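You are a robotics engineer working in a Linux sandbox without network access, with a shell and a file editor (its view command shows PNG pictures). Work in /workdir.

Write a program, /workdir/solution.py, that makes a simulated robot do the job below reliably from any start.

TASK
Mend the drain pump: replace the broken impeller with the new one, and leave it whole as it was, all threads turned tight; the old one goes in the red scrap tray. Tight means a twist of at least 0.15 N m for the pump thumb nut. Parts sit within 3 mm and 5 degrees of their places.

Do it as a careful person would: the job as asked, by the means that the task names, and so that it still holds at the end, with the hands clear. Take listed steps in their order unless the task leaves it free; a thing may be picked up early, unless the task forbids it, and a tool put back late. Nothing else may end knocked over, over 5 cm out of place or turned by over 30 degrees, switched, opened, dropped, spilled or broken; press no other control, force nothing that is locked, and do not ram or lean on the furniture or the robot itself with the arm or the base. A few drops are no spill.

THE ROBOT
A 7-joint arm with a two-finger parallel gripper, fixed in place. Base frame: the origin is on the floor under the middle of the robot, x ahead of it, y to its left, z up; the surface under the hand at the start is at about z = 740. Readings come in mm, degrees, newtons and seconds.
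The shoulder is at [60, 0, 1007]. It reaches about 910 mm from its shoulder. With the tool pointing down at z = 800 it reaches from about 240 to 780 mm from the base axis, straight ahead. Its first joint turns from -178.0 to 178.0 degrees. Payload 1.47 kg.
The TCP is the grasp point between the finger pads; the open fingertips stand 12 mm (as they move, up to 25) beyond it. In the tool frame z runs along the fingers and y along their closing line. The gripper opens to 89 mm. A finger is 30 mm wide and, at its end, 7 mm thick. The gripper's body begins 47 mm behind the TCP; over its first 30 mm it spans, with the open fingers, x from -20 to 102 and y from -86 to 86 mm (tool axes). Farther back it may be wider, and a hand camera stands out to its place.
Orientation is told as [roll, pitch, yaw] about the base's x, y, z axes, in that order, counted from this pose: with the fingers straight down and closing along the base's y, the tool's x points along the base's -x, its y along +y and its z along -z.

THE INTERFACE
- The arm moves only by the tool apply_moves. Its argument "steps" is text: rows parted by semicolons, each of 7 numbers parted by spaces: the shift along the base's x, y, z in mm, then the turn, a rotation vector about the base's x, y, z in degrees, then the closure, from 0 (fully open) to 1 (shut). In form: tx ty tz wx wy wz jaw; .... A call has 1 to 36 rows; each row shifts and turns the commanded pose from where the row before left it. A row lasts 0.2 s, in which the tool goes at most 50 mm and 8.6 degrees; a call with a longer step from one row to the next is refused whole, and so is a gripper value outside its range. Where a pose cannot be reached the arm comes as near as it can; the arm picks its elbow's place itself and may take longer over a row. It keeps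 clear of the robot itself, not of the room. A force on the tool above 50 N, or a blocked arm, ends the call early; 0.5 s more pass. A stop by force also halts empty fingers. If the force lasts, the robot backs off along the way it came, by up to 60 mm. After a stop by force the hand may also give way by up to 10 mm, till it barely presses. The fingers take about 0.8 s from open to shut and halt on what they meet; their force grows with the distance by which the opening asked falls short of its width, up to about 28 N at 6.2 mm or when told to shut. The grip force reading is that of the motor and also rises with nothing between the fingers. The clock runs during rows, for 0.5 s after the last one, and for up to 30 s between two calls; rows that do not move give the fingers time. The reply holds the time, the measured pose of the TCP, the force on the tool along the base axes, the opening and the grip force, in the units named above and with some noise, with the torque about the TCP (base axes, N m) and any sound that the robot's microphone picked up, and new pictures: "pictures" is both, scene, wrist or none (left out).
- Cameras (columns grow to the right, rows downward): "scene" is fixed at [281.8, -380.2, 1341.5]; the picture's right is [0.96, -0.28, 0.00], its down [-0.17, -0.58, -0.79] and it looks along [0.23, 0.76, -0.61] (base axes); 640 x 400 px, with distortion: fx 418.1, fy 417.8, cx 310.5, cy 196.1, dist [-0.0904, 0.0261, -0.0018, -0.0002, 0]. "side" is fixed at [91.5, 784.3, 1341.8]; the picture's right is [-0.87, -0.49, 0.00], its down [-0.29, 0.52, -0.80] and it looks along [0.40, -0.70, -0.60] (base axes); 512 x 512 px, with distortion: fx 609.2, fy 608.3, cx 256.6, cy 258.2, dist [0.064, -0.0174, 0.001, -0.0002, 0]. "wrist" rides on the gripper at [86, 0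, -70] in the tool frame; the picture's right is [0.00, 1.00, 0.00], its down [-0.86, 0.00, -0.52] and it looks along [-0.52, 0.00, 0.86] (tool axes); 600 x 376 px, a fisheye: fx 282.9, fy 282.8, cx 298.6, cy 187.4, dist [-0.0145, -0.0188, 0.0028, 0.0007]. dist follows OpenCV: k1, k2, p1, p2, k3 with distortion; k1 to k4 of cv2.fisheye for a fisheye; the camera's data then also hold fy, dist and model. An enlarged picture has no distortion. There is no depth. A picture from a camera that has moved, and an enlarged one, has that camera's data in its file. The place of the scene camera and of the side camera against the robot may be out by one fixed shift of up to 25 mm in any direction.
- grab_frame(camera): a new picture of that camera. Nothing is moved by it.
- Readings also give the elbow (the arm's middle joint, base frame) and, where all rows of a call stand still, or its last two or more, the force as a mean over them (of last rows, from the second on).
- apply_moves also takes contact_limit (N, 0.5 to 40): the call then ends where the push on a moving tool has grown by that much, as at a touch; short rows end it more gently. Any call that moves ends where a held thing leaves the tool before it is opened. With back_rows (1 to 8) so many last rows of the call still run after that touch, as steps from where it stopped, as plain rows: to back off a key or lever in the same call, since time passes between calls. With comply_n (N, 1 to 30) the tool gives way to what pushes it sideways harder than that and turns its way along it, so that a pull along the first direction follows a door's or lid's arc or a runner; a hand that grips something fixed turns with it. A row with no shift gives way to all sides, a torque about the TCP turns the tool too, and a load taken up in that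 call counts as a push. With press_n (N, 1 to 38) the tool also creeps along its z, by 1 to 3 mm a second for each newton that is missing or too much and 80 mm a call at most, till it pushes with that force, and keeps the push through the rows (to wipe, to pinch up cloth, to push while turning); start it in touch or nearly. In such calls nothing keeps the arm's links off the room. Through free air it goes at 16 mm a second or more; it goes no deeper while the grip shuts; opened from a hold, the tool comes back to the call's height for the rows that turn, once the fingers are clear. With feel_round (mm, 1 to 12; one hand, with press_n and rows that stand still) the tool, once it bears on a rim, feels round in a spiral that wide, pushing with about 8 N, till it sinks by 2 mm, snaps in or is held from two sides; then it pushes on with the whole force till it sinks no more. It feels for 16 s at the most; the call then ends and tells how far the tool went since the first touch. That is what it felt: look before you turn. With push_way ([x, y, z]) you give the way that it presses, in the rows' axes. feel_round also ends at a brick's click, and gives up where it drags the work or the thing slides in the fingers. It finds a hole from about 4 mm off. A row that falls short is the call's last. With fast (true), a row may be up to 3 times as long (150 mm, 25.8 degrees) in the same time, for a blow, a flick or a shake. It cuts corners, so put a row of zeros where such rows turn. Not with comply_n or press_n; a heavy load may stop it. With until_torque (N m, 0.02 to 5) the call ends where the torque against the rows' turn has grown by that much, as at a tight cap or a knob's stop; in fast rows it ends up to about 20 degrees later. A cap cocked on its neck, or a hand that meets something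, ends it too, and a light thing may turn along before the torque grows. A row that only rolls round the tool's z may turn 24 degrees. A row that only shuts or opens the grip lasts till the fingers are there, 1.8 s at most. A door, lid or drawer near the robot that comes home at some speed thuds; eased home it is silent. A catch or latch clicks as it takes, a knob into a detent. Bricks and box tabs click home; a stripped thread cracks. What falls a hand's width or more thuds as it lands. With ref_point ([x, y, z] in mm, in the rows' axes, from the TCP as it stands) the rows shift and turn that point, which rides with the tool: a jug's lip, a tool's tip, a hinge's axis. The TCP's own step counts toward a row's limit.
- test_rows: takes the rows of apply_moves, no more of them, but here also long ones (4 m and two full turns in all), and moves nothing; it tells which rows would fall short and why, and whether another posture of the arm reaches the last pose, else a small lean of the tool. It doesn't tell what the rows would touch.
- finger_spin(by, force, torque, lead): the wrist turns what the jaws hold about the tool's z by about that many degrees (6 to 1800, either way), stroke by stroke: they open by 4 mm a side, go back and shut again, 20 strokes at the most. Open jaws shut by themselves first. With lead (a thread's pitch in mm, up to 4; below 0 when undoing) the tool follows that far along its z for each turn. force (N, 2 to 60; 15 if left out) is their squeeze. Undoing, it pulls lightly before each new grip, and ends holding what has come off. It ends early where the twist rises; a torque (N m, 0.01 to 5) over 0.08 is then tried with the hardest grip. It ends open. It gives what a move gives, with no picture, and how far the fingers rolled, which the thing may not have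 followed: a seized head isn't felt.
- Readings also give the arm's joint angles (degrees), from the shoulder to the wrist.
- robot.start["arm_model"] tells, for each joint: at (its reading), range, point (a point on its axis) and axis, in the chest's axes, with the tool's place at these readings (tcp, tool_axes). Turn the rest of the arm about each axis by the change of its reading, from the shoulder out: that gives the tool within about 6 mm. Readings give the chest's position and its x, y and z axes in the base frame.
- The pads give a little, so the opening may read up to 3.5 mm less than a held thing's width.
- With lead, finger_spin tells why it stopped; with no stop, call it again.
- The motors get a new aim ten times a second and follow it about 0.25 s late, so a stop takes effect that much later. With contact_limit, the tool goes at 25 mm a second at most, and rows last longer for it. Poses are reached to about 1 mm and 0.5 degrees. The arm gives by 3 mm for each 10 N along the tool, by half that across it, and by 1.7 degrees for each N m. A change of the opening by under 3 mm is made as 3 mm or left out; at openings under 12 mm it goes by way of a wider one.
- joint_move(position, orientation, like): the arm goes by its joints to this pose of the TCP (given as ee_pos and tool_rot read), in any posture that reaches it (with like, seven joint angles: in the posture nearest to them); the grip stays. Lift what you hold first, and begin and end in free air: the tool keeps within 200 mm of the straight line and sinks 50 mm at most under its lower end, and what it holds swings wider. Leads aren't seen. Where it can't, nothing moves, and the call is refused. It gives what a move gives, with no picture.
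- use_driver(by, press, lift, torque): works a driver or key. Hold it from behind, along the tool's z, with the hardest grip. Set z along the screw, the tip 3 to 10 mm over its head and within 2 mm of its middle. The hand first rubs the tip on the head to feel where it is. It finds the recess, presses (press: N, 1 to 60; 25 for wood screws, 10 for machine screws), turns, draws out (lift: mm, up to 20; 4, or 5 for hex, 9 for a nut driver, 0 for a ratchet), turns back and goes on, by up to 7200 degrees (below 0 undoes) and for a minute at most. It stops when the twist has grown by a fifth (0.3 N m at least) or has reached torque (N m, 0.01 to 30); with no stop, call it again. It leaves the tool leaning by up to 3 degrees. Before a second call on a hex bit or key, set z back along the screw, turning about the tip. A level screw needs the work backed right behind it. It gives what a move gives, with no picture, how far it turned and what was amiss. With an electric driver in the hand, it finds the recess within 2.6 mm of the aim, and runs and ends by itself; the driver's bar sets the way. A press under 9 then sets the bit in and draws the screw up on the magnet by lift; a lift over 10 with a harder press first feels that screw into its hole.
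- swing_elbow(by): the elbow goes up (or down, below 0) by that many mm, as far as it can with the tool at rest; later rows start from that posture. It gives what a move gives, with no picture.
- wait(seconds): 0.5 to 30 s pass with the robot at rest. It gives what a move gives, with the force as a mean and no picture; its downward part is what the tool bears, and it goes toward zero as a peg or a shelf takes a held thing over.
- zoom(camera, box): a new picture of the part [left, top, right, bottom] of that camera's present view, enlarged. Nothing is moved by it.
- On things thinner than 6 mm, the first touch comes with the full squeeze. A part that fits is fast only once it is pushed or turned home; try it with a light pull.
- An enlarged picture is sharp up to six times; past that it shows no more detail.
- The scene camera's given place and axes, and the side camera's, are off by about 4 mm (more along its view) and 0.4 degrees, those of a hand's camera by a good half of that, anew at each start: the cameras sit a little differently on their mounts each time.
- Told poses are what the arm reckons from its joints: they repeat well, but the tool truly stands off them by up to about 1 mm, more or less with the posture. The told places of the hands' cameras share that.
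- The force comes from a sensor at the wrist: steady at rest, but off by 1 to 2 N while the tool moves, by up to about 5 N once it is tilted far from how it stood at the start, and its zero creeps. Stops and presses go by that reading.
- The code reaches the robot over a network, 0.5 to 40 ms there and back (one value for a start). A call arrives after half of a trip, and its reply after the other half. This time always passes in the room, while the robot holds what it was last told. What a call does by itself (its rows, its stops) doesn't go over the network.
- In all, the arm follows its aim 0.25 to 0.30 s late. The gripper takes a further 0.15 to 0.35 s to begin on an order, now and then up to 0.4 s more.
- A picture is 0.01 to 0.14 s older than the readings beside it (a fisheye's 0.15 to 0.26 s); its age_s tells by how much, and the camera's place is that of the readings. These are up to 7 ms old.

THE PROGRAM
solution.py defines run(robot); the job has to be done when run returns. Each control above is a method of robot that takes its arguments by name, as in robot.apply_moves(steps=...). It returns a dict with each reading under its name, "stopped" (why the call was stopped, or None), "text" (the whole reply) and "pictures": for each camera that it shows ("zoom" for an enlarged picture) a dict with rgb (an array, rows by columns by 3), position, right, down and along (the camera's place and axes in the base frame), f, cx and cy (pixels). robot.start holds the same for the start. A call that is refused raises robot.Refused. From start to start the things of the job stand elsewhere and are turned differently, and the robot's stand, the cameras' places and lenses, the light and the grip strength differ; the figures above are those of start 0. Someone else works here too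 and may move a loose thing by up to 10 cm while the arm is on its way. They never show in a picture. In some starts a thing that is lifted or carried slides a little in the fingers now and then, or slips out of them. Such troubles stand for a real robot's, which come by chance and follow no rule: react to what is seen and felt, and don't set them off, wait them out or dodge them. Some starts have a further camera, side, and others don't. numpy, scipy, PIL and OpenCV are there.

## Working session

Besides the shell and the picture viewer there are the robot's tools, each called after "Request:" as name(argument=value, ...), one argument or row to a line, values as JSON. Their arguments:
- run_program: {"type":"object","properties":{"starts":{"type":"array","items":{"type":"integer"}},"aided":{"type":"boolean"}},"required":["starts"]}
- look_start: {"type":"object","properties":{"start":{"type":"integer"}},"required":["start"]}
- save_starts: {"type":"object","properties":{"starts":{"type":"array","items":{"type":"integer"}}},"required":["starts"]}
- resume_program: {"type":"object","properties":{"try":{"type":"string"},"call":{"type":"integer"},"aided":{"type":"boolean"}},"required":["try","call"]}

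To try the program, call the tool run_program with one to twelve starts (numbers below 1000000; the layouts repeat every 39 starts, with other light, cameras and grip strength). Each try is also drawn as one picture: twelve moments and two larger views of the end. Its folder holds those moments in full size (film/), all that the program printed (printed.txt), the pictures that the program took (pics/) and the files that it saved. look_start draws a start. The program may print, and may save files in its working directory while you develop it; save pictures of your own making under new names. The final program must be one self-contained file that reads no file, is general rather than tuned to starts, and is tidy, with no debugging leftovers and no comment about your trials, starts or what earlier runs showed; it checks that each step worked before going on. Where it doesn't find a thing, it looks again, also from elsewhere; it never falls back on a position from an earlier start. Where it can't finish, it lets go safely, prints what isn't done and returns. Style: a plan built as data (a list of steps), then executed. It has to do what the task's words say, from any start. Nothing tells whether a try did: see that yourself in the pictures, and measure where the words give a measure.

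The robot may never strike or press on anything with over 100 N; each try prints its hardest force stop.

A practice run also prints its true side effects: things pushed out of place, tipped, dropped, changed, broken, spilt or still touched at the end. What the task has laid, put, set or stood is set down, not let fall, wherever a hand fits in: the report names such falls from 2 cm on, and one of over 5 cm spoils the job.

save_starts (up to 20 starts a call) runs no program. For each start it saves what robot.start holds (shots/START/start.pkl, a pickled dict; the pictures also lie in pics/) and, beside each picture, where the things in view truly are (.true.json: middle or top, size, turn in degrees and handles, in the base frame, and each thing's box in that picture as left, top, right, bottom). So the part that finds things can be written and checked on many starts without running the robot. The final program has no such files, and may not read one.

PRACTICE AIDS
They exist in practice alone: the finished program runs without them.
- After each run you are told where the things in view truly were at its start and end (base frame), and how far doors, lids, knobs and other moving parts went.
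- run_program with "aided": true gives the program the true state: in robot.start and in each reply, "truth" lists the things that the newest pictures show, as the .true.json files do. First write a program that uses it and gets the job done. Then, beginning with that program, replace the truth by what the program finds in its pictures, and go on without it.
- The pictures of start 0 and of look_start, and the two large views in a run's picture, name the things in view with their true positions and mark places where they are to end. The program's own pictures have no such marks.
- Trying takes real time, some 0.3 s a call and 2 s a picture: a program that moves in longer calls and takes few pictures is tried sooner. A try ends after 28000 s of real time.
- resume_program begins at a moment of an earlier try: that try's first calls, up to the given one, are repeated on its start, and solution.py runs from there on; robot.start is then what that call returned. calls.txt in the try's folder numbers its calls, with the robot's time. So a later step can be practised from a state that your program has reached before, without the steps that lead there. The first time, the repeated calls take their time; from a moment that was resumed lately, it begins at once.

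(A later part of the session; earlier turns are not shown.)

```bash
cd /workdir && cat src/g_job.py | head -420
```

```text
# ---------------------------------------------------------------- the job

@dataclass(eq=False)
class Part:
    name: str
    solids: list
    tint: object        # tells the part's colour from others
    ring: tuple         # its round top: the radius of an edge, a radius that shows the colour, the height
    radius: float       # of its footprint
    height: float
    period: float       # the turn after which it looks the same
    width: float        # between the fingers
    hold: float         # the TCP's height over its foot
    grips: tuple        # the hand's yaws on it
    seat: np.ndarray    # its place on the pump
    entry: float        # its height over the seat as it meets the studs or the shaft
    seatings: tuple = (0,)  # the yaws at which it may sit there
    play: float = 1.5   # how high over the seat it may come to rest when set on
    mounted: bool = True
    rest: float = 0.0   # how high over the seat it stands
    pose: np.ndarray = None


def make_parts():
    def nut(name, x):
        return Part(name, NUT, is_brass, (11.5, 7.5, 21), 12, 21, 30, 23.7, 32, tuple(range(0, 360, 30)),
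                    frame((x, 0, 100)), entry=15, seatings=tuple(range(0, 360, 30)), play=THREAD_LENGTH + 1.5)

    def wheel(name, vanes, tint, hold, mounted):
        return Part(name, impeller(vanes), tint, (20, 14, 3.5), 20, 23, 360 / len(vanes), 15, hold,
                    vanes, frame((0, 0, 67)), entry=13, seatings=vanes, play=4, mounted=mounted)

    parts = [
        nut('first nut', -STUD_X),
        nut('second nut', STUD_X),
        Part('cover', COVER, is_blue, (8.9, 10.6, 34), 60, 34, 180, 26.5, 33.5, (0, 180), frame((0, 0, 94)), entry=21),
        Part('housing', HOUSING, is_pale, (24, 26.5, 32), 60, 32, 360, 58, 39.4, (43, 137, 223, 317), frame((0, 0, 62)), entry=27),
        wheel('old impeller', (0, 180), is_tawny, 34.5, True),
        wheel('new impeller', (0, 90, 180, 270), is_pale, 38.7, False),
    ]
    return {part.name: part for part in parts}


SURVEYS = [[(450, -80, 1090), (450, 230, 1090), (440, 520, 1090)], [(480, 80, 1110), (470, 390, 1110), (400, 600, 1090)]]
ON_TABLE = (5, 5, 0, 0, 0, 5)
ON_BENCH = (5, 5, 3, 0, 0, 5)
MOUNT_FREEDOM = (3, 3, 3, 0.3, 0.3, 0.3)
IN_HAND = (1.5, 1, 3, 0.5, 3, 8)
GOOD_FIT = 0.55
STROKE = 180.0
STROKE_LEAD = THREAD_PITCH * STROKE / 360
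SNUG, TIGHT = 0.12, 0.2


class Job:
    def __init__(self, robot):
        self.arm, self.parts = Arm(robot), make_parts()
        self.bench = self.pump = self.held = self.grip = None
        self.surveys, self.overview = 0, []

    # ------------------------------------------------------------ what stands where

    def pump_solids(self, without=None):
        mounted = [part for part in self.parts.values() if part.mounted and part is not without]
        return MOTOR + [solid for part in mounted for solid in placed(part.solids, raised(part.seat, part.rest))]

    def loose_parts(self, without=None):
        return [part for part in self.parts.values()
                if not part.mounted and part.pose is not None and part not in (without, self.held)]

    def clearance(self, hand, part):
        """How far the hand, opened for the part, keeps from everything else."""
        points = np.vstack([self.bench.tall_points(), cloud(self.pump_solids(part), self.pump),
                            *[cloud(other.solids, other.pose) for other in self.loose_parts(part)]])
        points = points[np.linalg.norm(points - hand[:3, 3], axis=1) < 300]
        solids = placed([*fingers(part.width + 16), HAND_BODY], hand)
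        return min(solid.distance(points).min(initial=100) for solid in solids)

    def cruise_height(self):
        return TABLE_Z + PUMP_TOP + 10 + (self.held.hold if self.held else 30)

    def travel(self, goal, rest=1):
        """Up, across above the pump's height, and down."""
        height = max(self.cruise_height(), goal[2, 3])
        if length((self.arm.position - goal[:3, 3])[:2]) > 10 or abs(wrap(yaw_of(self.arm.hand) - yaw_of(goal))) > 10:
            self.arm.rise_to(self.cruise_height())
            if not self.held:
                self.arm.raise_elbow()
            if height > goal[2, 3] + 2:
                self.arm.go(raised(goal, height - goal[2, 3]), rest=0)
        self.arm.go(goal, rest=rest)

    # ------------------------------------------------------------ looking

    def survey(self):
        """Map the bench from above; each time from other places."""
        self.arm.rise_to(self.cruise_height())
        self.overview = []
        for i, place in enumerate(SURVEYS[self.surveys % len(SURVEYS)]):
            if not i and not self.surveys:
                self.arm.rise_to(place[2])
            for lean in (15, 38)[::-1 if i % 2 else 1]:
                self.arm.go(frame(place, -180, (0, -lean)), rest=2)
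                self.overview.append(self.arm.look())
        self.surveys += 1
        self.bench = Bench(self.overview)
        if self.pump is not None:
            self.bench.mark_tall(self.pump)

    def view_over(self, place):
        """The survey picture that shows a place from most nearly above."""
        views = [view for view in self.overview if view.shows(place + grid(np.zeros(3), 30, 30)).all()] or self.overview
        return min(views, key=lambda view: length((view.camera()[:3, 3] - place)[:2]))

    def find_pump(self):
        cover = self.parts['cover']
        for _ in range(3):
            self.survey()
            places = spot(self.overview, cover, [550, 250, TABLE_Z + cover.seat[2, 3]], 600)[:2]
            fits = [search(self.view_over(place), self.pump_solids(), frame([*place[:2], TABLE_Z]), 8,
                           np.arange(0, 360, 5), ON_BENCH) for place in places]
            best = max(fits, key=lambda found: found.score, default=None)
            if best and best.score > GOOD_FIT and self.bench.scrap_merit > 0.6:
                self.pump = frame([*best.pose[:2, 3], TABLE_Z], yaw_of(best.pose))
                self.bench.mark_tall(self.pump)
                return
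        raise Trouble('the pump and the scrap tray were not found')

    def calibrate(self):
        """Look at the pump from four sides, to learn its pose and how the camera really sits on the hand."""
        solids = self.pump_solids()
        for _ in range(2):
            place, views = self.pump[:3, 3] + [0, 0, 190], []
            for wrist in (-120, -40, 40, 120):
                self.travel(frame(place, easy_yaw(place) + wrist), rest=2)
                views.append(self.arm.look_at(cloud(solids, self.pump)))
            start = max((self.pump @ frame(yaw=flip) for flip in (0, 180)),
                        key=lambda pose: sum(is_red(view.colours_at(moved(pose, RED_BLOCK))[0]).sum() for view in views))
            start = search(views[1], solids, start, 10, np.arange(-6, 7, 3), ON_TABLE).pose
            found = fit(views, solids, start, ON_TABLE, (5, 4, 3, 2, 1.5, 1, 0.7, 0.5, 0.4, 0.4), MOUNT_FREEDOM)
            if found.score > 0.65:
                self.pump, self.arm.mount = found.pose, self.arm.mount + found.mount_change
                return
            self.find_pump()
        raise Trouble('the pump could not be measured')

    def look_at_pump(self, points):
        """A picture of the motor; the parts on it and in the hand, which have some play, only screen it."""
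        view = self.arm.look_at(points)
        view.screens += placed(self.pump_solids()[len(MOTOR):], self.pump)
        if self.held:
            view.screens += placed(self.held.solids, self.arm.hand @ self.grip)
        return view

    def measure_pump(self):
        """Measure the pump's pose from where the hand is. Returns whether it was seen well."""
        view, freedom = self.look_at_pump(cloud(self.pump_solids(), self.pump)), (5, 5, 0.5, 0, 0, 5)
        start = frame([*self.pump[:2, 3], TABLE_Z], yaw_of(self.pump))
        found = fit([view], MOTOR, start, freedom)
        if found.score < 0.7:
            found = search(view, MOTOR, start, 12, np.arange(-8, 9, 2), freedom)
        if found.score > GOOD_FIT:
            self.pump = found.pose
        return found.score > GOOD_FIT

    def measure_stud(self, nut):
        """Correct the pump's pose by a close look at the stud under the held nut."""
        foot = self.pump @ frame((nut.seat[0, 3], 0, 0))
        found = fit([self.look_at_pump(cloud([rod(12, 0, 95), rod(12, 0, 125)], foot))], [STUD], foot, (1, 1, 0, 0, 0, 0),
                    (1, 0.6, 0.4, 0.4))
        if found.score > GOOD_FIT:
            self.pump = found.pose @ inverse(foot) @ self.pump

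    def refind_pump(self):
        """Look for the pump about its last place, from farther off."""
        for side in (0, 60, -60):
            place = self.pump[:3, 3] + [0, 0, 250]
            self.travel(frame(place, easy_yaw(place) + side), rest=2)
            view = self.arm.look()
            found = search(view, self.pump_solids(), self.pump, 110, np.arange(-40, 41, 8), (5, 5, 0, 0, 0, 5))
            if found.score > GOOD_FIT:
                self.pump = found.pose
                return
        raise Trouble('the pump was lost from sight')

    def recognise(self, view, part, place):
        """Fit a part that stands near the place, turned any way."""
        yaws = np.arange(-part.period / 2, part.period / 2, 6) if part.period > 30 else [0]
        return search(view, part.solids, frame(place, 0 if part.pose is None else yaw_of(part.pose)), 6, yaws, ON_BENCH)

    def look_near(self, part, place):
        """Look for a loose part about a place. Returns whether it was found."""
        hand = frame([*place[:2], TABLE_Z + 170], easy_yaw(place), lean_out(place, 12))
        self.travel(hand, rest=2)
        middle = np.array([*place[:2], TABLE_Z + 2])
        view = self.arm.look_at(middle + [130 * heading(angle) for angle in range(0, 360, 30)])
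        others = [other.pose[:3, 3] for other in self.loose_parts(part)]
        places = [p for p in spot([view], part, middle, 135)
                  if self.bench.may_hold(p) and all(length((p - other)[:2]) > 15 for other in others)]
        for candidate in places[:3]:
            found = self.recognise(view, part, candidate)
            if found.score > GOOD_FIT:
                part.pose = found.pose
                return view
        return None

    def locate(self, part):
        """Find a loose part: where it was last seen, else anywhere on the bench. Returns the picture of it."""
        for attempt in range(4):
            if part.pose is not None and not attempt:
                places = [part.pose[:3, 3]]
            else:
                if attempt:
                    self.survey()
                places = [p for p in spot(self.overview, part, [550, 250, TABLE_Z + 2], 600) if self.bench.may_hold(p)][:5]
                places = sorted(places, key=lambda p: -self.recognise(self.view_over(p), part, p).score)[:2]
            for place in places:
                view = self.look_near(part, place)
                if view:
                    return view
        raise Trouble(f'the {part.name} was not found')

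    def measure_grip(self):
        """Measure how the held part sits in the fingers, for it may have slid."""
        part, pose = self.held, self.arm.hand @ self.grip
        view = self.arm.look_at(np.vstack([cloud(part.solids, pose), cloud(part.solids, raised(pose, -part.height / 2))]))
        freedom = IN_HAND if part.period > 30 else (*IN_HAND[:5], 0)
        start = self.grip.copy()
        aligned = frame(start[:3, 3])
        solids = placed(part.solids, inverse(aligned) @ start)
        yaws = np.arange(-12, 13, 2) if freedom[5] else [0]
        found = max((search(view, solids, raised(self.arm.hand @ aligned, -slide), 4, yaws, freedom) for slide in (0, 6)),
                    key=lambda found: found.score)
        if found.score > GOOD_FIT:
            self.grip = inverse(self.arm.hand) @ found.pose @ inverse(aligned) @ start
        return found.score > GOOD_FIT

    # ------------------------------------------------------------ taking and leaving

    def seats(self, part):
        """The poses on the pump in which the part is home."""
        return [self.pump @ part.seat @ frame(yaw=yaw) for yaw in part.seatings]

    def easiest_seat(self, part, grip):
        return min(self.seats(part), key=lambda seat: abs(wrist_turn(seat @ inverse(grip)) - 10))

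    def grips(self, part):
        """The ways to hold a part, as its poses in the hand, that the arm can reach where the part stands."""
        upright = [inverse(frame((0, 0, part.hold), yaw)) for yaw in part.grips]
        if part.mounted or part.period == 360 or spare_reach(part.pose @ inverse(upright[0])) > 3:
            return [grip for grip in upright if abs(wrist_turn(part.pose @ inverse(grip))) < 150]
        place, reach = part.pose[:3, 3], finger_reach(part.width)
        for angle in range(5, 51):
            hand = frame((0, 0, 0), easy_yaw(place), lean_out(place, angle))
            inset = min(15 * np.cos(np.radians(angle)), 2.2 / np.tan(np.radians(angle)))
            corner = place - inset * heading(outward(place)) + [0, 0, part.hold - reach + 0.6]
            hand[:3, 3] = corner - hand[:3, :3] @ [15, 0, -reach]
            if spare_reach(hand) > min(8, 0.5 * (45 - angle)):
                return [inverse(hand) @ part.pose]
        raise Trouble(f'the {part.name} lies out of reach')

    def choose_grip(self, part):
        def cost(grip):
            hand, home = part.pose @ inverse(grip), self.easiest_seat(part, grip) @ inverse(grip)
            cramped = max(0, 15 - self.clearance(hand, part))
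            return 30 * cramped + abs(wrist_turn(hand)) + 3 * max(0, abs(wrist_turn(home)) - 120)

        grip = min(self.grips(part), key=cost)
        if self.clearance(part.pose @ inverse(grip), part) < 0:
            raise Trouble(f'the hand has no room at the {part.name}')
        return grip

    def pick(self, part):
        """Find the part, look at it once more from close by, and shut the fingers on it."""
        for _ in range(5):
            views = [] if part.mounted else [self.locate(part)]
            if part.mounted:
                part.pose = self.pump @ raised(part.seat, part.rest)
            grip = self.choose_grip(part)
            over = part.height - part.hold + finger_reach(part.width) + 12
            self.arm.open_to(part.width + 16)
            self.travel(raised(part.pose @ inverse(grip), over), rest=2)
            if part.mounted:
                if not self.measure_pump():
                    self.refind_pump()
                    continue
                part.pose = self.pump @ raised(part.seat, part.rest)
            else:
                view = self.arm.look_at(np.vstack([cloud(part.solids, part.pose), cloud(part.solids, raised(part.pose, -part.height))]))
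                found = search(view, part.solids, part.pose, 5, [0], (*ON_BENCH[:5], 5 * (part.period > 30)))
                if found.score < GOOD_FIT:
                    continue
                both = fit([view, *views], part.solids, found.pose, (*ON_BENCH[:5], 5 * (part.period > 30)))
                part.pose = both.pose if both.score > 0.9 * found.score else found.pose
            hand = part.pose @ inverse(grip)
            self.arm.go(raised(hand, over - 6), 10.0)
            if self.arm.feel_to(hand, 5.0, 3.0) < 2.5 and self.arm.grip(part.width):
                self.held, self.grip = part, inverse(self.arm.hand) @ part.pose
                self.grip[1, 3] = 0
                return
            self.release(part)
        raise Trouble(f'the {part.name} could not be gripped')

    def release(self, part):
        """Open the fingers and draw them up off the part."""
        self.arm.open_to(part.width + 16)
        self.held = None
        self.arm.feel_to(raised(self.arm.aim, 26), 8.0, 5.0)

    def lift_off(self, part):
        """Draw the held part up off its studs or shaft."""
        start = self.arm.position[2]
        if self.parts['old impeller'] is part:
            if not self.arm.bear(1, 42, lambda: self.arm.position[2] > start + 4):
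                raise Trouble('the old impeller does not come off')
        clear = raised(self.pump @ part.seat, part.entry + 4) @ inverse(self.grip)
        for _ in range(3):
            if self.arm.position[2] > clear[2, 3] - 2 or self.arm.feel_to(clear, 10.0, 3.0) < 2:
                part.mounted = False
                return
        raise Trouble(f'the {part.name} sticks on the pump')

    def parking_spot(self, part):
        """A pose for the held part on the bare table, near the pump and with room for the hand."""
        cells, room = self.bench.cells[::3, ::3].reshape(-1, 3), self.bench.room[::3, ::3].ravel() - part.radius
        for other in self.loose_parts():
            room = np.minimum(room, np.linalg.norm((cells - other.pose[:3, 3])[:, :2], axis=1) - part.radius - other.radius)
        away = np.linalg.norm((cells - SHOULDER)[:, :2], axis=1)
        from_pump = np.linalg.norm(cells - self.pump[:3, 3], axis=1)
        cost = from_pump + 6 * (55 - room).clip(0) + 3 * (away - 600).clip(0)
        usable = (room > 20) & (away > 330) & (away < 690) & (from_pump > 130 + part.radius / 2)
        home = yaw_of(self.easiest_seat(part, self.grip))
        for place in cells[usable][np.argsort(cost[usable])][:300:2]:
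            if tilt_of(self.grip) > 10:
                yaws = [easy_yaw(place) - yaw_of(inverse(self.grip))]
            else:
                yaws = home + np.array([0, 30, -30, 60, -60, 90, -90])
            for yaw in yaws:
                hand = frame(place, yaw) @ inverse(self.grip)
                if abs(wrist_turn(hand)) < 125 and self.clearance(hand, part) > 25:
                    return frame(place, yaw)
        raise Trouble(f'there is no room to put the {part.name} down')

    def set_down(self, pose):
        """Stand the held part at the pose. Returns False, still holding it, if something is in the way."""
        part = self.held
        self.travel(raised(pose, 28) @ inverse(self.grip), rest=2)
        self.measure_grip()
        for _ in range(2):
            short = self.arm.feel_to(raised(pose, -5) @ inverse(self.grip), 3.5)
            if short < 5 + 8:
                part.pose = self.arm.hand @ self.grip
                part.pose = frame([*part.pose[:2, 3], pose[2, 3]], yaw_of(part.pose))
                self.release(part)
                return True
        return False

    def park(self):
        for _ in range(3):
            if self.set_down(self.parking_spot(self.held)):
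                return
            self.survey()
        raise Trouble(f'the {self.held.name} could not be put down')

    def scrap(self):
        """Stand the held part in the middle of the scrap tray."""
        part = self.held
        for _ in range(3):
            place = self.bench.scrap_tray[:3, 3]
            self.travel(frame(place + [0, 0, 200], easy_yaw(place), lean_out(place, 10)), rest=2)
            cells = grid(place + [0, 0, 8], 190, 2.0)
            rgb, seen = self.arm.look().colours_at(cells)
            tray, merit = find_square(cells, is_red(rgb) & seen, SCRAP_TRAY)
            if merit > 0.6:
                self.bench.scrap_tray = raised(tray, -8)
                poses = [frame(self.bench.scrap_tray[:3, 3] + [0, 0, TRAY_FLOOR], yaw) for yaw in range(0, 360, 20)]
                pose = min(poses, key=lambda p: abs(wrist_turn(p @ inverse(self.grip)))
                           + 30 * max(0, 20 - self.clearance(p @ inverse(self.grip), part)))
                if self.set_down(pose):
                    return
            self.survey()
        raise Trouble('the scrap tray was not found')

    def set_on(self, part):
        """Lower the held part over its studs or shaft, aiming by pictures of both. Returns whether it went on."""
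        def hand_over_seat(height):
            return raised(self.easiest_seat(part, self.grip), height) @ inverse(self.grip)

        def is_on():
            return self.arm.position[2] < hand_over_seat(part.play)[2, 3]

        self.travel(hand_over_seat(part.entry + 10), rest=2)
        for _ in range(5):
            if not (self.measure_grip() and self.measure_pump()):
                return False
            if part.solids is NUT:
                self.measure_stud(part)
            if gap(self.arm.hand, hand_over_seat(part.entry + 10)) < 4:
                self.arm.go(hand_over_seat(part.entry + 3), 5.0)
                self.arm.feel_to(hand_over_seat(-2), 5.0, 1.5)
                if not is_on():
                    self.arm.feel_round()
                if is_on():
                    part.mounted = True
                    return True
                self.arm.feel_to(raised(self.arm.aim, hand_over_seat(part.entry + 4)[2, 3] - self.arm.aim[2, 3]), 10.0)
            self.arm.go(hand_over_seat(part.entry + 10), 10.0, rest=2)
        return False

    def moving(self, part, action):
        """Pick a part and do something with it. If it slips out of the fingers, find it and begin again."""
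        for _ in range(6):
            try:
                self.pick(part)
                if part.mounted:
                    self.lift_off(part)
                if action():
                    return
            except Dropped:
                print(f'The {part.name} slipped out of the fingers.')
```

```bash
cd /workdir && sed -n 420,560p src/g_job.py; cat src/f_bench.py
```

```text
                print(f'The {part.name} slipped out of the fingers.')
                part.pose, part.mounted = self.arm.hand @ self.grip, False
                self.release(part)
        raise Trouble(f'the {part.name} could not be brought to its place')

    # ------------------------------------------------------------ the threads

    def take_nut(self, nut, wrist):
        """Grip a nut on its stud, with the wrist turned to begin a stroke."""
        def hand():
            place = (self.pump @ nut.seat)[:3, 3] + [0, 0, nut.hold + nut.rest]
            return frame(place, easy_yaw(place) + wrist)

        if length(self.arm.position - hand()[:3, 3]) < 5:
            self.arm.open_to(nut.width + 9)
            self.arm.roll(wrist - wrist_turn(self.arm.aim))
            self.arm.go(hand(), rest=0)
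            if self.arm.grip(nut.width):
                return
            self.release(nut)
        for _ in range(4):
            self.arm.open_to(nut.width + 16)
            self.travel(raised(hand(), 28), rest=2)
            if not self.measure_pump():
                self.refind_pump()
                continue
            self.arm.go(raised(hand(), 20), 10.0)
            if self.arm.feel_to(hand(), 5.0, 3.0) < 2.5 and self.arm.grip(nut.width):
                return
            self.release(nut)
        raise Trouble(f'the {nut.name} could not be gripped on its stud')

    def comes_away(self):
        """Try the held thing with a light pull, and set it back."""
        start = self.arm.position[2]
        self.arm.shift([0, 0, 2.5], stride=1.5, rest=2)
        loose = self.arm.position[2] - start > 1.3
        self.arm.shift([0, 0, -2.5], stride=1.5)
        return loose

    def unscrew(self, name):
        nut = self.parts[name]
        for _ in range(24):
            self.take_nut(nut, -STROKE / 2)
            self.arm.roll(STROKE, STROKE_LEAD)
            nut.rest = min(nut.rest + STROKE_LEAD, THREAD_LENGTH)
            if nut.rest == THREAD_LENGTH and self.comes_away():
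                self.release(nut)
                return
        raise Trouble(f'the {name} does not come off its thread')

    def screw_down(self, name):
        nut = self.parts[name]
        nut.rest = THREAD_LENGTH
        for _ in range(24):
            self.take_nut(nut, STROKE / 2)
            self.arm.shift([0, 0, -0.7])
            snug = self.arm.roll(-STROKE, -STROKE_LEAD, until_torque=SNUG)
            nut.rest = max(nut.rest - STROKE_LEAD, 0)
            if snug and nut.rest < 1:
                self.release(nut)
                nut.rest = 0
                return
        raise Trouble(f'the {name} does not draw down')

    def tighten(self, name):
        """Turn the nut as hard as the fingers can, then test that it withstands the twist."""
        nut = self.parts[name]
        for _ in range(6):
            self.take_nut(nut, STROKE / 2)
            self.arm.roll(-STROKE / 2)
            if self.arm.holds_twist(TIGHT):
                self.release(nut)
                return
        raise Trouble(f'the {name} does not get tight')

    # ------------------------------------------------------------ the plan's steps

    def take_off(self, name):
        self.moving(self.parts[name], lambda: self.park() or True)

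    def throw_out(self, name):
        self.moving(self.parts[name], lambda: self.scrap() or True)

    def put_on(self, name):
        part = self.parts[name]

        def action():
            self.arm.sounds = ''
            home = self.easiest_seat(part, self.grip) @ inverse(self.grip)
            if tilt_of(self.grip) < 4 and abs(wrist_turn(home)) < 150 and self.set_on(part):
                if name == 'new impeller':
                    if 'snap' not in self.arm.sounds and not self.arm.bear(-1, 42, lambda: 'snap' in self.arm.sounds):
                        raise Trouble('the new impeller does not snap home')
                self.release(part)
                return True
            self.park()
            return False

        self.moving(part, action)


PLAN = [
    ('find the pump', Job.find_pump),
    ('measure the pump', Job.calibrate),
    ('undo the first nut', Job.unscrew, 'first nut'),
    ('take the first nut off', Job.take_off, 'first nut'),
    ('undo the second nut', Job.unscrew, 'second nut'),
    ('take the second nut off', Job.take_off, 'second nut'),
    ('take the cover off', Job.take_off, 'cover'),
    ('take the housing off', Job.take_off, 'housing'),
    ('put the old impeller in the scrap tray', Job.throw_out, 'old impeller'),
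    ('press the new impeller on', Job.put_on, 'new impeller'),
    ('put the housing on', Job.put_on, 'housing'),
    ('put the cover on', Job.put_on, 'cover'),
    ('put the first nut on', Job.put_on, 'first nut'),
    ('screw the first nut down', Job.screw_down, 'first nut'),
    ('put the second nut on', Job.put_on, 'second nut'),
    ('screw the second nut down', Job.screw_down, 'second nut'),
    ('tighten the first nut', Job.tighten, 'first nut'),
    ('tighten the second nut', Job.tighten, 'second nut'),
]


def run(robot):
    job = Job(robot)
    for i, (title, step, *arguments) in enumerate(PLAN):
        try:
            step(job, *arguments)
        except (Trouble, Dropped, robot.Refused) as trouble:
            print(f'Stopped: {trouble}. Not done: ' + '; '.join(item[0] for item in PLAN[i:]) + '.')
            return
    job.arm.rise_to(TABLE_Z + 250)
    print('The pump is mended.')
# ---------------------------------------------------------------- finding things on the bench

def greenness(rgb):
    red, green, blue = np.moveaxis(rgb, -1, 0)
    return np.where(green > red, (2 * green - red - blue) / (red + green + blue + 20), 0)


def is_red(rgb):
    return rgb[..., 0] > 1.3 * rgb[..., 1:].max(-1) + 10


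def is_blue(rgb):
    return (rgb[..., 2] > 1.3 * rgb[..., 0] + 5) & (rgb[..., 2] > 1.1 * rgb[..., 1])


def is_tawny(rgb):
    return (rgb[..., 0] > 1.3 * rgb[..., 2]) & (rgb[..., 1] > 1.15 * rgb[..., 2]) & (rgb[..., 1] > 0.6 * rgb[..., 0])


def is_brass(rgb):
    return is_tawny(rgb) | (rgb[..., :2].min(-1) > 235)


def is_pale(rgb):
    return (rgb.min(-1) > 0.72 * rgb.max(-1)) & (rgb.min(-1) > 50) & (greenness(rgb) < 0.06)


def grid(middle, span, step):
    """Level cells about a point; columns run along x and rows along y."""
    ticks = np.arange(-span, span + step / 2, step)
    return np.stack([*np.meshgrid(ticks, ticks), np.zeros((len(ticks),) * 2)], -1) + middle


def shifted(image, by):
    return cv2.warpAffine(image, np.float32([[1, 0, -by[0]], [0, 1, -by[1]]]), image.shape[::-1])


def spot(views, part, middle, span):
    """Likely places of a part's foot at the height of middle, best first, by the edge and colour of its round top."""
    edge_radius, tint_radius, height = part.ring
    step = max(span / 300, 0.8)
    cells = grid(np.add(middle, [0, 0, height]), span, step)
    total, count = 0, 0.3
    for view in views:
        rgb, seen = view.colours_at(cells)
        (dx, dy), tint = slopes_of(rgb), (part.tint(rgb) & seen).astype(np.float32)
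        edge_share, tint_share = 0, 0
        for way in map(heading, range(0, 180, 15)):
            across = np.linalg.norm(dx * way[0] + dy * way[1], axis=-1)
            along = np.linalg.norm(dx * way[1] - dy * way[0], axis=-1)
            edges = ((across - along) / (across + along + 0.015) * seen).astype(np.float32)
            for side in (way / step, -way / step):
                edge_share += shifted(edges, edge_radius * side) / 24
                tint_share += shifted(tint, tint_radius * side) / 24
        merit = edge_share * np.clip(tint_share / 0.6, 0, 1)
        total += ndimage.maximum_filter(merit, 5) if len(views) > 1 else merit
        count += seen
    merit = cv2.GaussianBlur(total / count, (0, 0), 0.8)
    peaks = (merit == ndimage.maximum_filter(merit, int(20 / step))) & (merit > 0.08)
    return cells[peaks][np.argsort(-merit[peaks])] - [0, 0, height]


def find_square(cells, mask, size):
    """The pose of the square that the mask fills best, and how well it stands out, up to 1."""
    step = cells[0, 1, 0] - cells[0, 0, 0]
    around, best = grid(np.zeros(3), step * int(0.75 * size / step + 5), step), (-1.0, None)
    for yaw in range(0, 90, 3):
        extent = np.abs(around @ turn([0, 0, yaw])).max(-1) - size / 2
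        inner, outer = (extent > -20) & (extent < 0), (extent > 2) & (extent < 18)
        merit = cv2.filter2D(mask.astype(np.float32), -1, inner / inner.sum() - outer / outer.sum())
        if merit.max() > best[0]:
            best = float(merit.max()), frame(cells.reshape(-1, 3)[merit.argmax()], yaw)
    return best[::-1]


class Bench:
    """A map of the table: where it is bare, where the trays lie and where tall things stand."""

    STEP = 4.0

    def __init__(self, views):
        self.cells = grid([550, 250, TABLE_Z], 640, self.STEP)
        colours, seen = (np.array(column) for column in zip(*(view.colours_at(self.cells) for view in views)))

        def mostly(masks):
            return seen.any(0) & ((masks & seen).sum(0) >= 0.45 * seen.sum(0))

        green = np.array([cv2.blur(greenness(rgb), (3, 3)) for rgb in colours])
        usual = np.median(green[seen & (green > 0.05)])
        bare = ndimage.binary_opening(mostly(green > 0.55 * usual), iterations=2)
        labels, _ = ndimage.label(bare)
        self.bare = labels == np.bincount(labels[bare]).argmax()
        self.top = np.zeros(bare.shape, np.uint8)
        cv2.fillConvexPoly(self.top, cv2.convexHull(cv2.findNonZero(self.bare.astype(np.uint8))), 1)
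        self.top = self.top.astype(bool)
        self.room = ndimage.distance_transform_edt(self.bare) * self.STEP
        covered, red = self.top & ~bare, mostly(is_red(colours))
        self.scrap_tray, self.scrap_merit = find_square(self.cells, red, SCRAP_TRAY)
        self.parts_tray, _ = find_square(self.cells, covered & ~red, PARTS_TRAY)
        for pose, size in ((self.scrap_tray, SCRAP_TRAY), (self.parts_tray, PARTS_TRAY)):
            covered &= ~within(pose, size + 24, self.cells)
        self.covered, self.tall = covered, np.zeros_like(covered)

    def mark_tall(self, pump):
        """Whatever hides much of the table, apart from the trays and the pump, counts as tall."""
        beyond_pump = np.linalg.norm(self.cells - pump[:3, 3], axis=-1) > 110
        labels, _ = ndimage.label(ndimage.binary_opening(self.covered & beyond_pump, iterations=4))
        self.tall = (labels > 0) & (np.bincount(labels.ravel())[labels] * self.STEP ** 2 > 12000)

    def tall_points(self):
        heights = (45 + 1.4 * self.STEP * ndimage.distance_transform_edt(self.tall | ~self.top)).clip(0, 270)
        chosen = self.tall[::3, ::3]
        return at_height(self.cells[::3, ::3][chosen][:, :2], TABLE_Z + heights[::3, ::3][chosen])

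    def may_hold(self, point):
        """Whether a small part could lie there."""
        column, row = np.round((point[:2] - self.cells[0, 0, :2]) / self.STEP).astype(int).clip(0, len(self.top) - 1)
        return self.top[row, column] and not self.tall[row, column]


def within(pose, size, points):
    return np.abs(moved(inverse(pose), points)[..., :2]).max(-1) < size / 2
```

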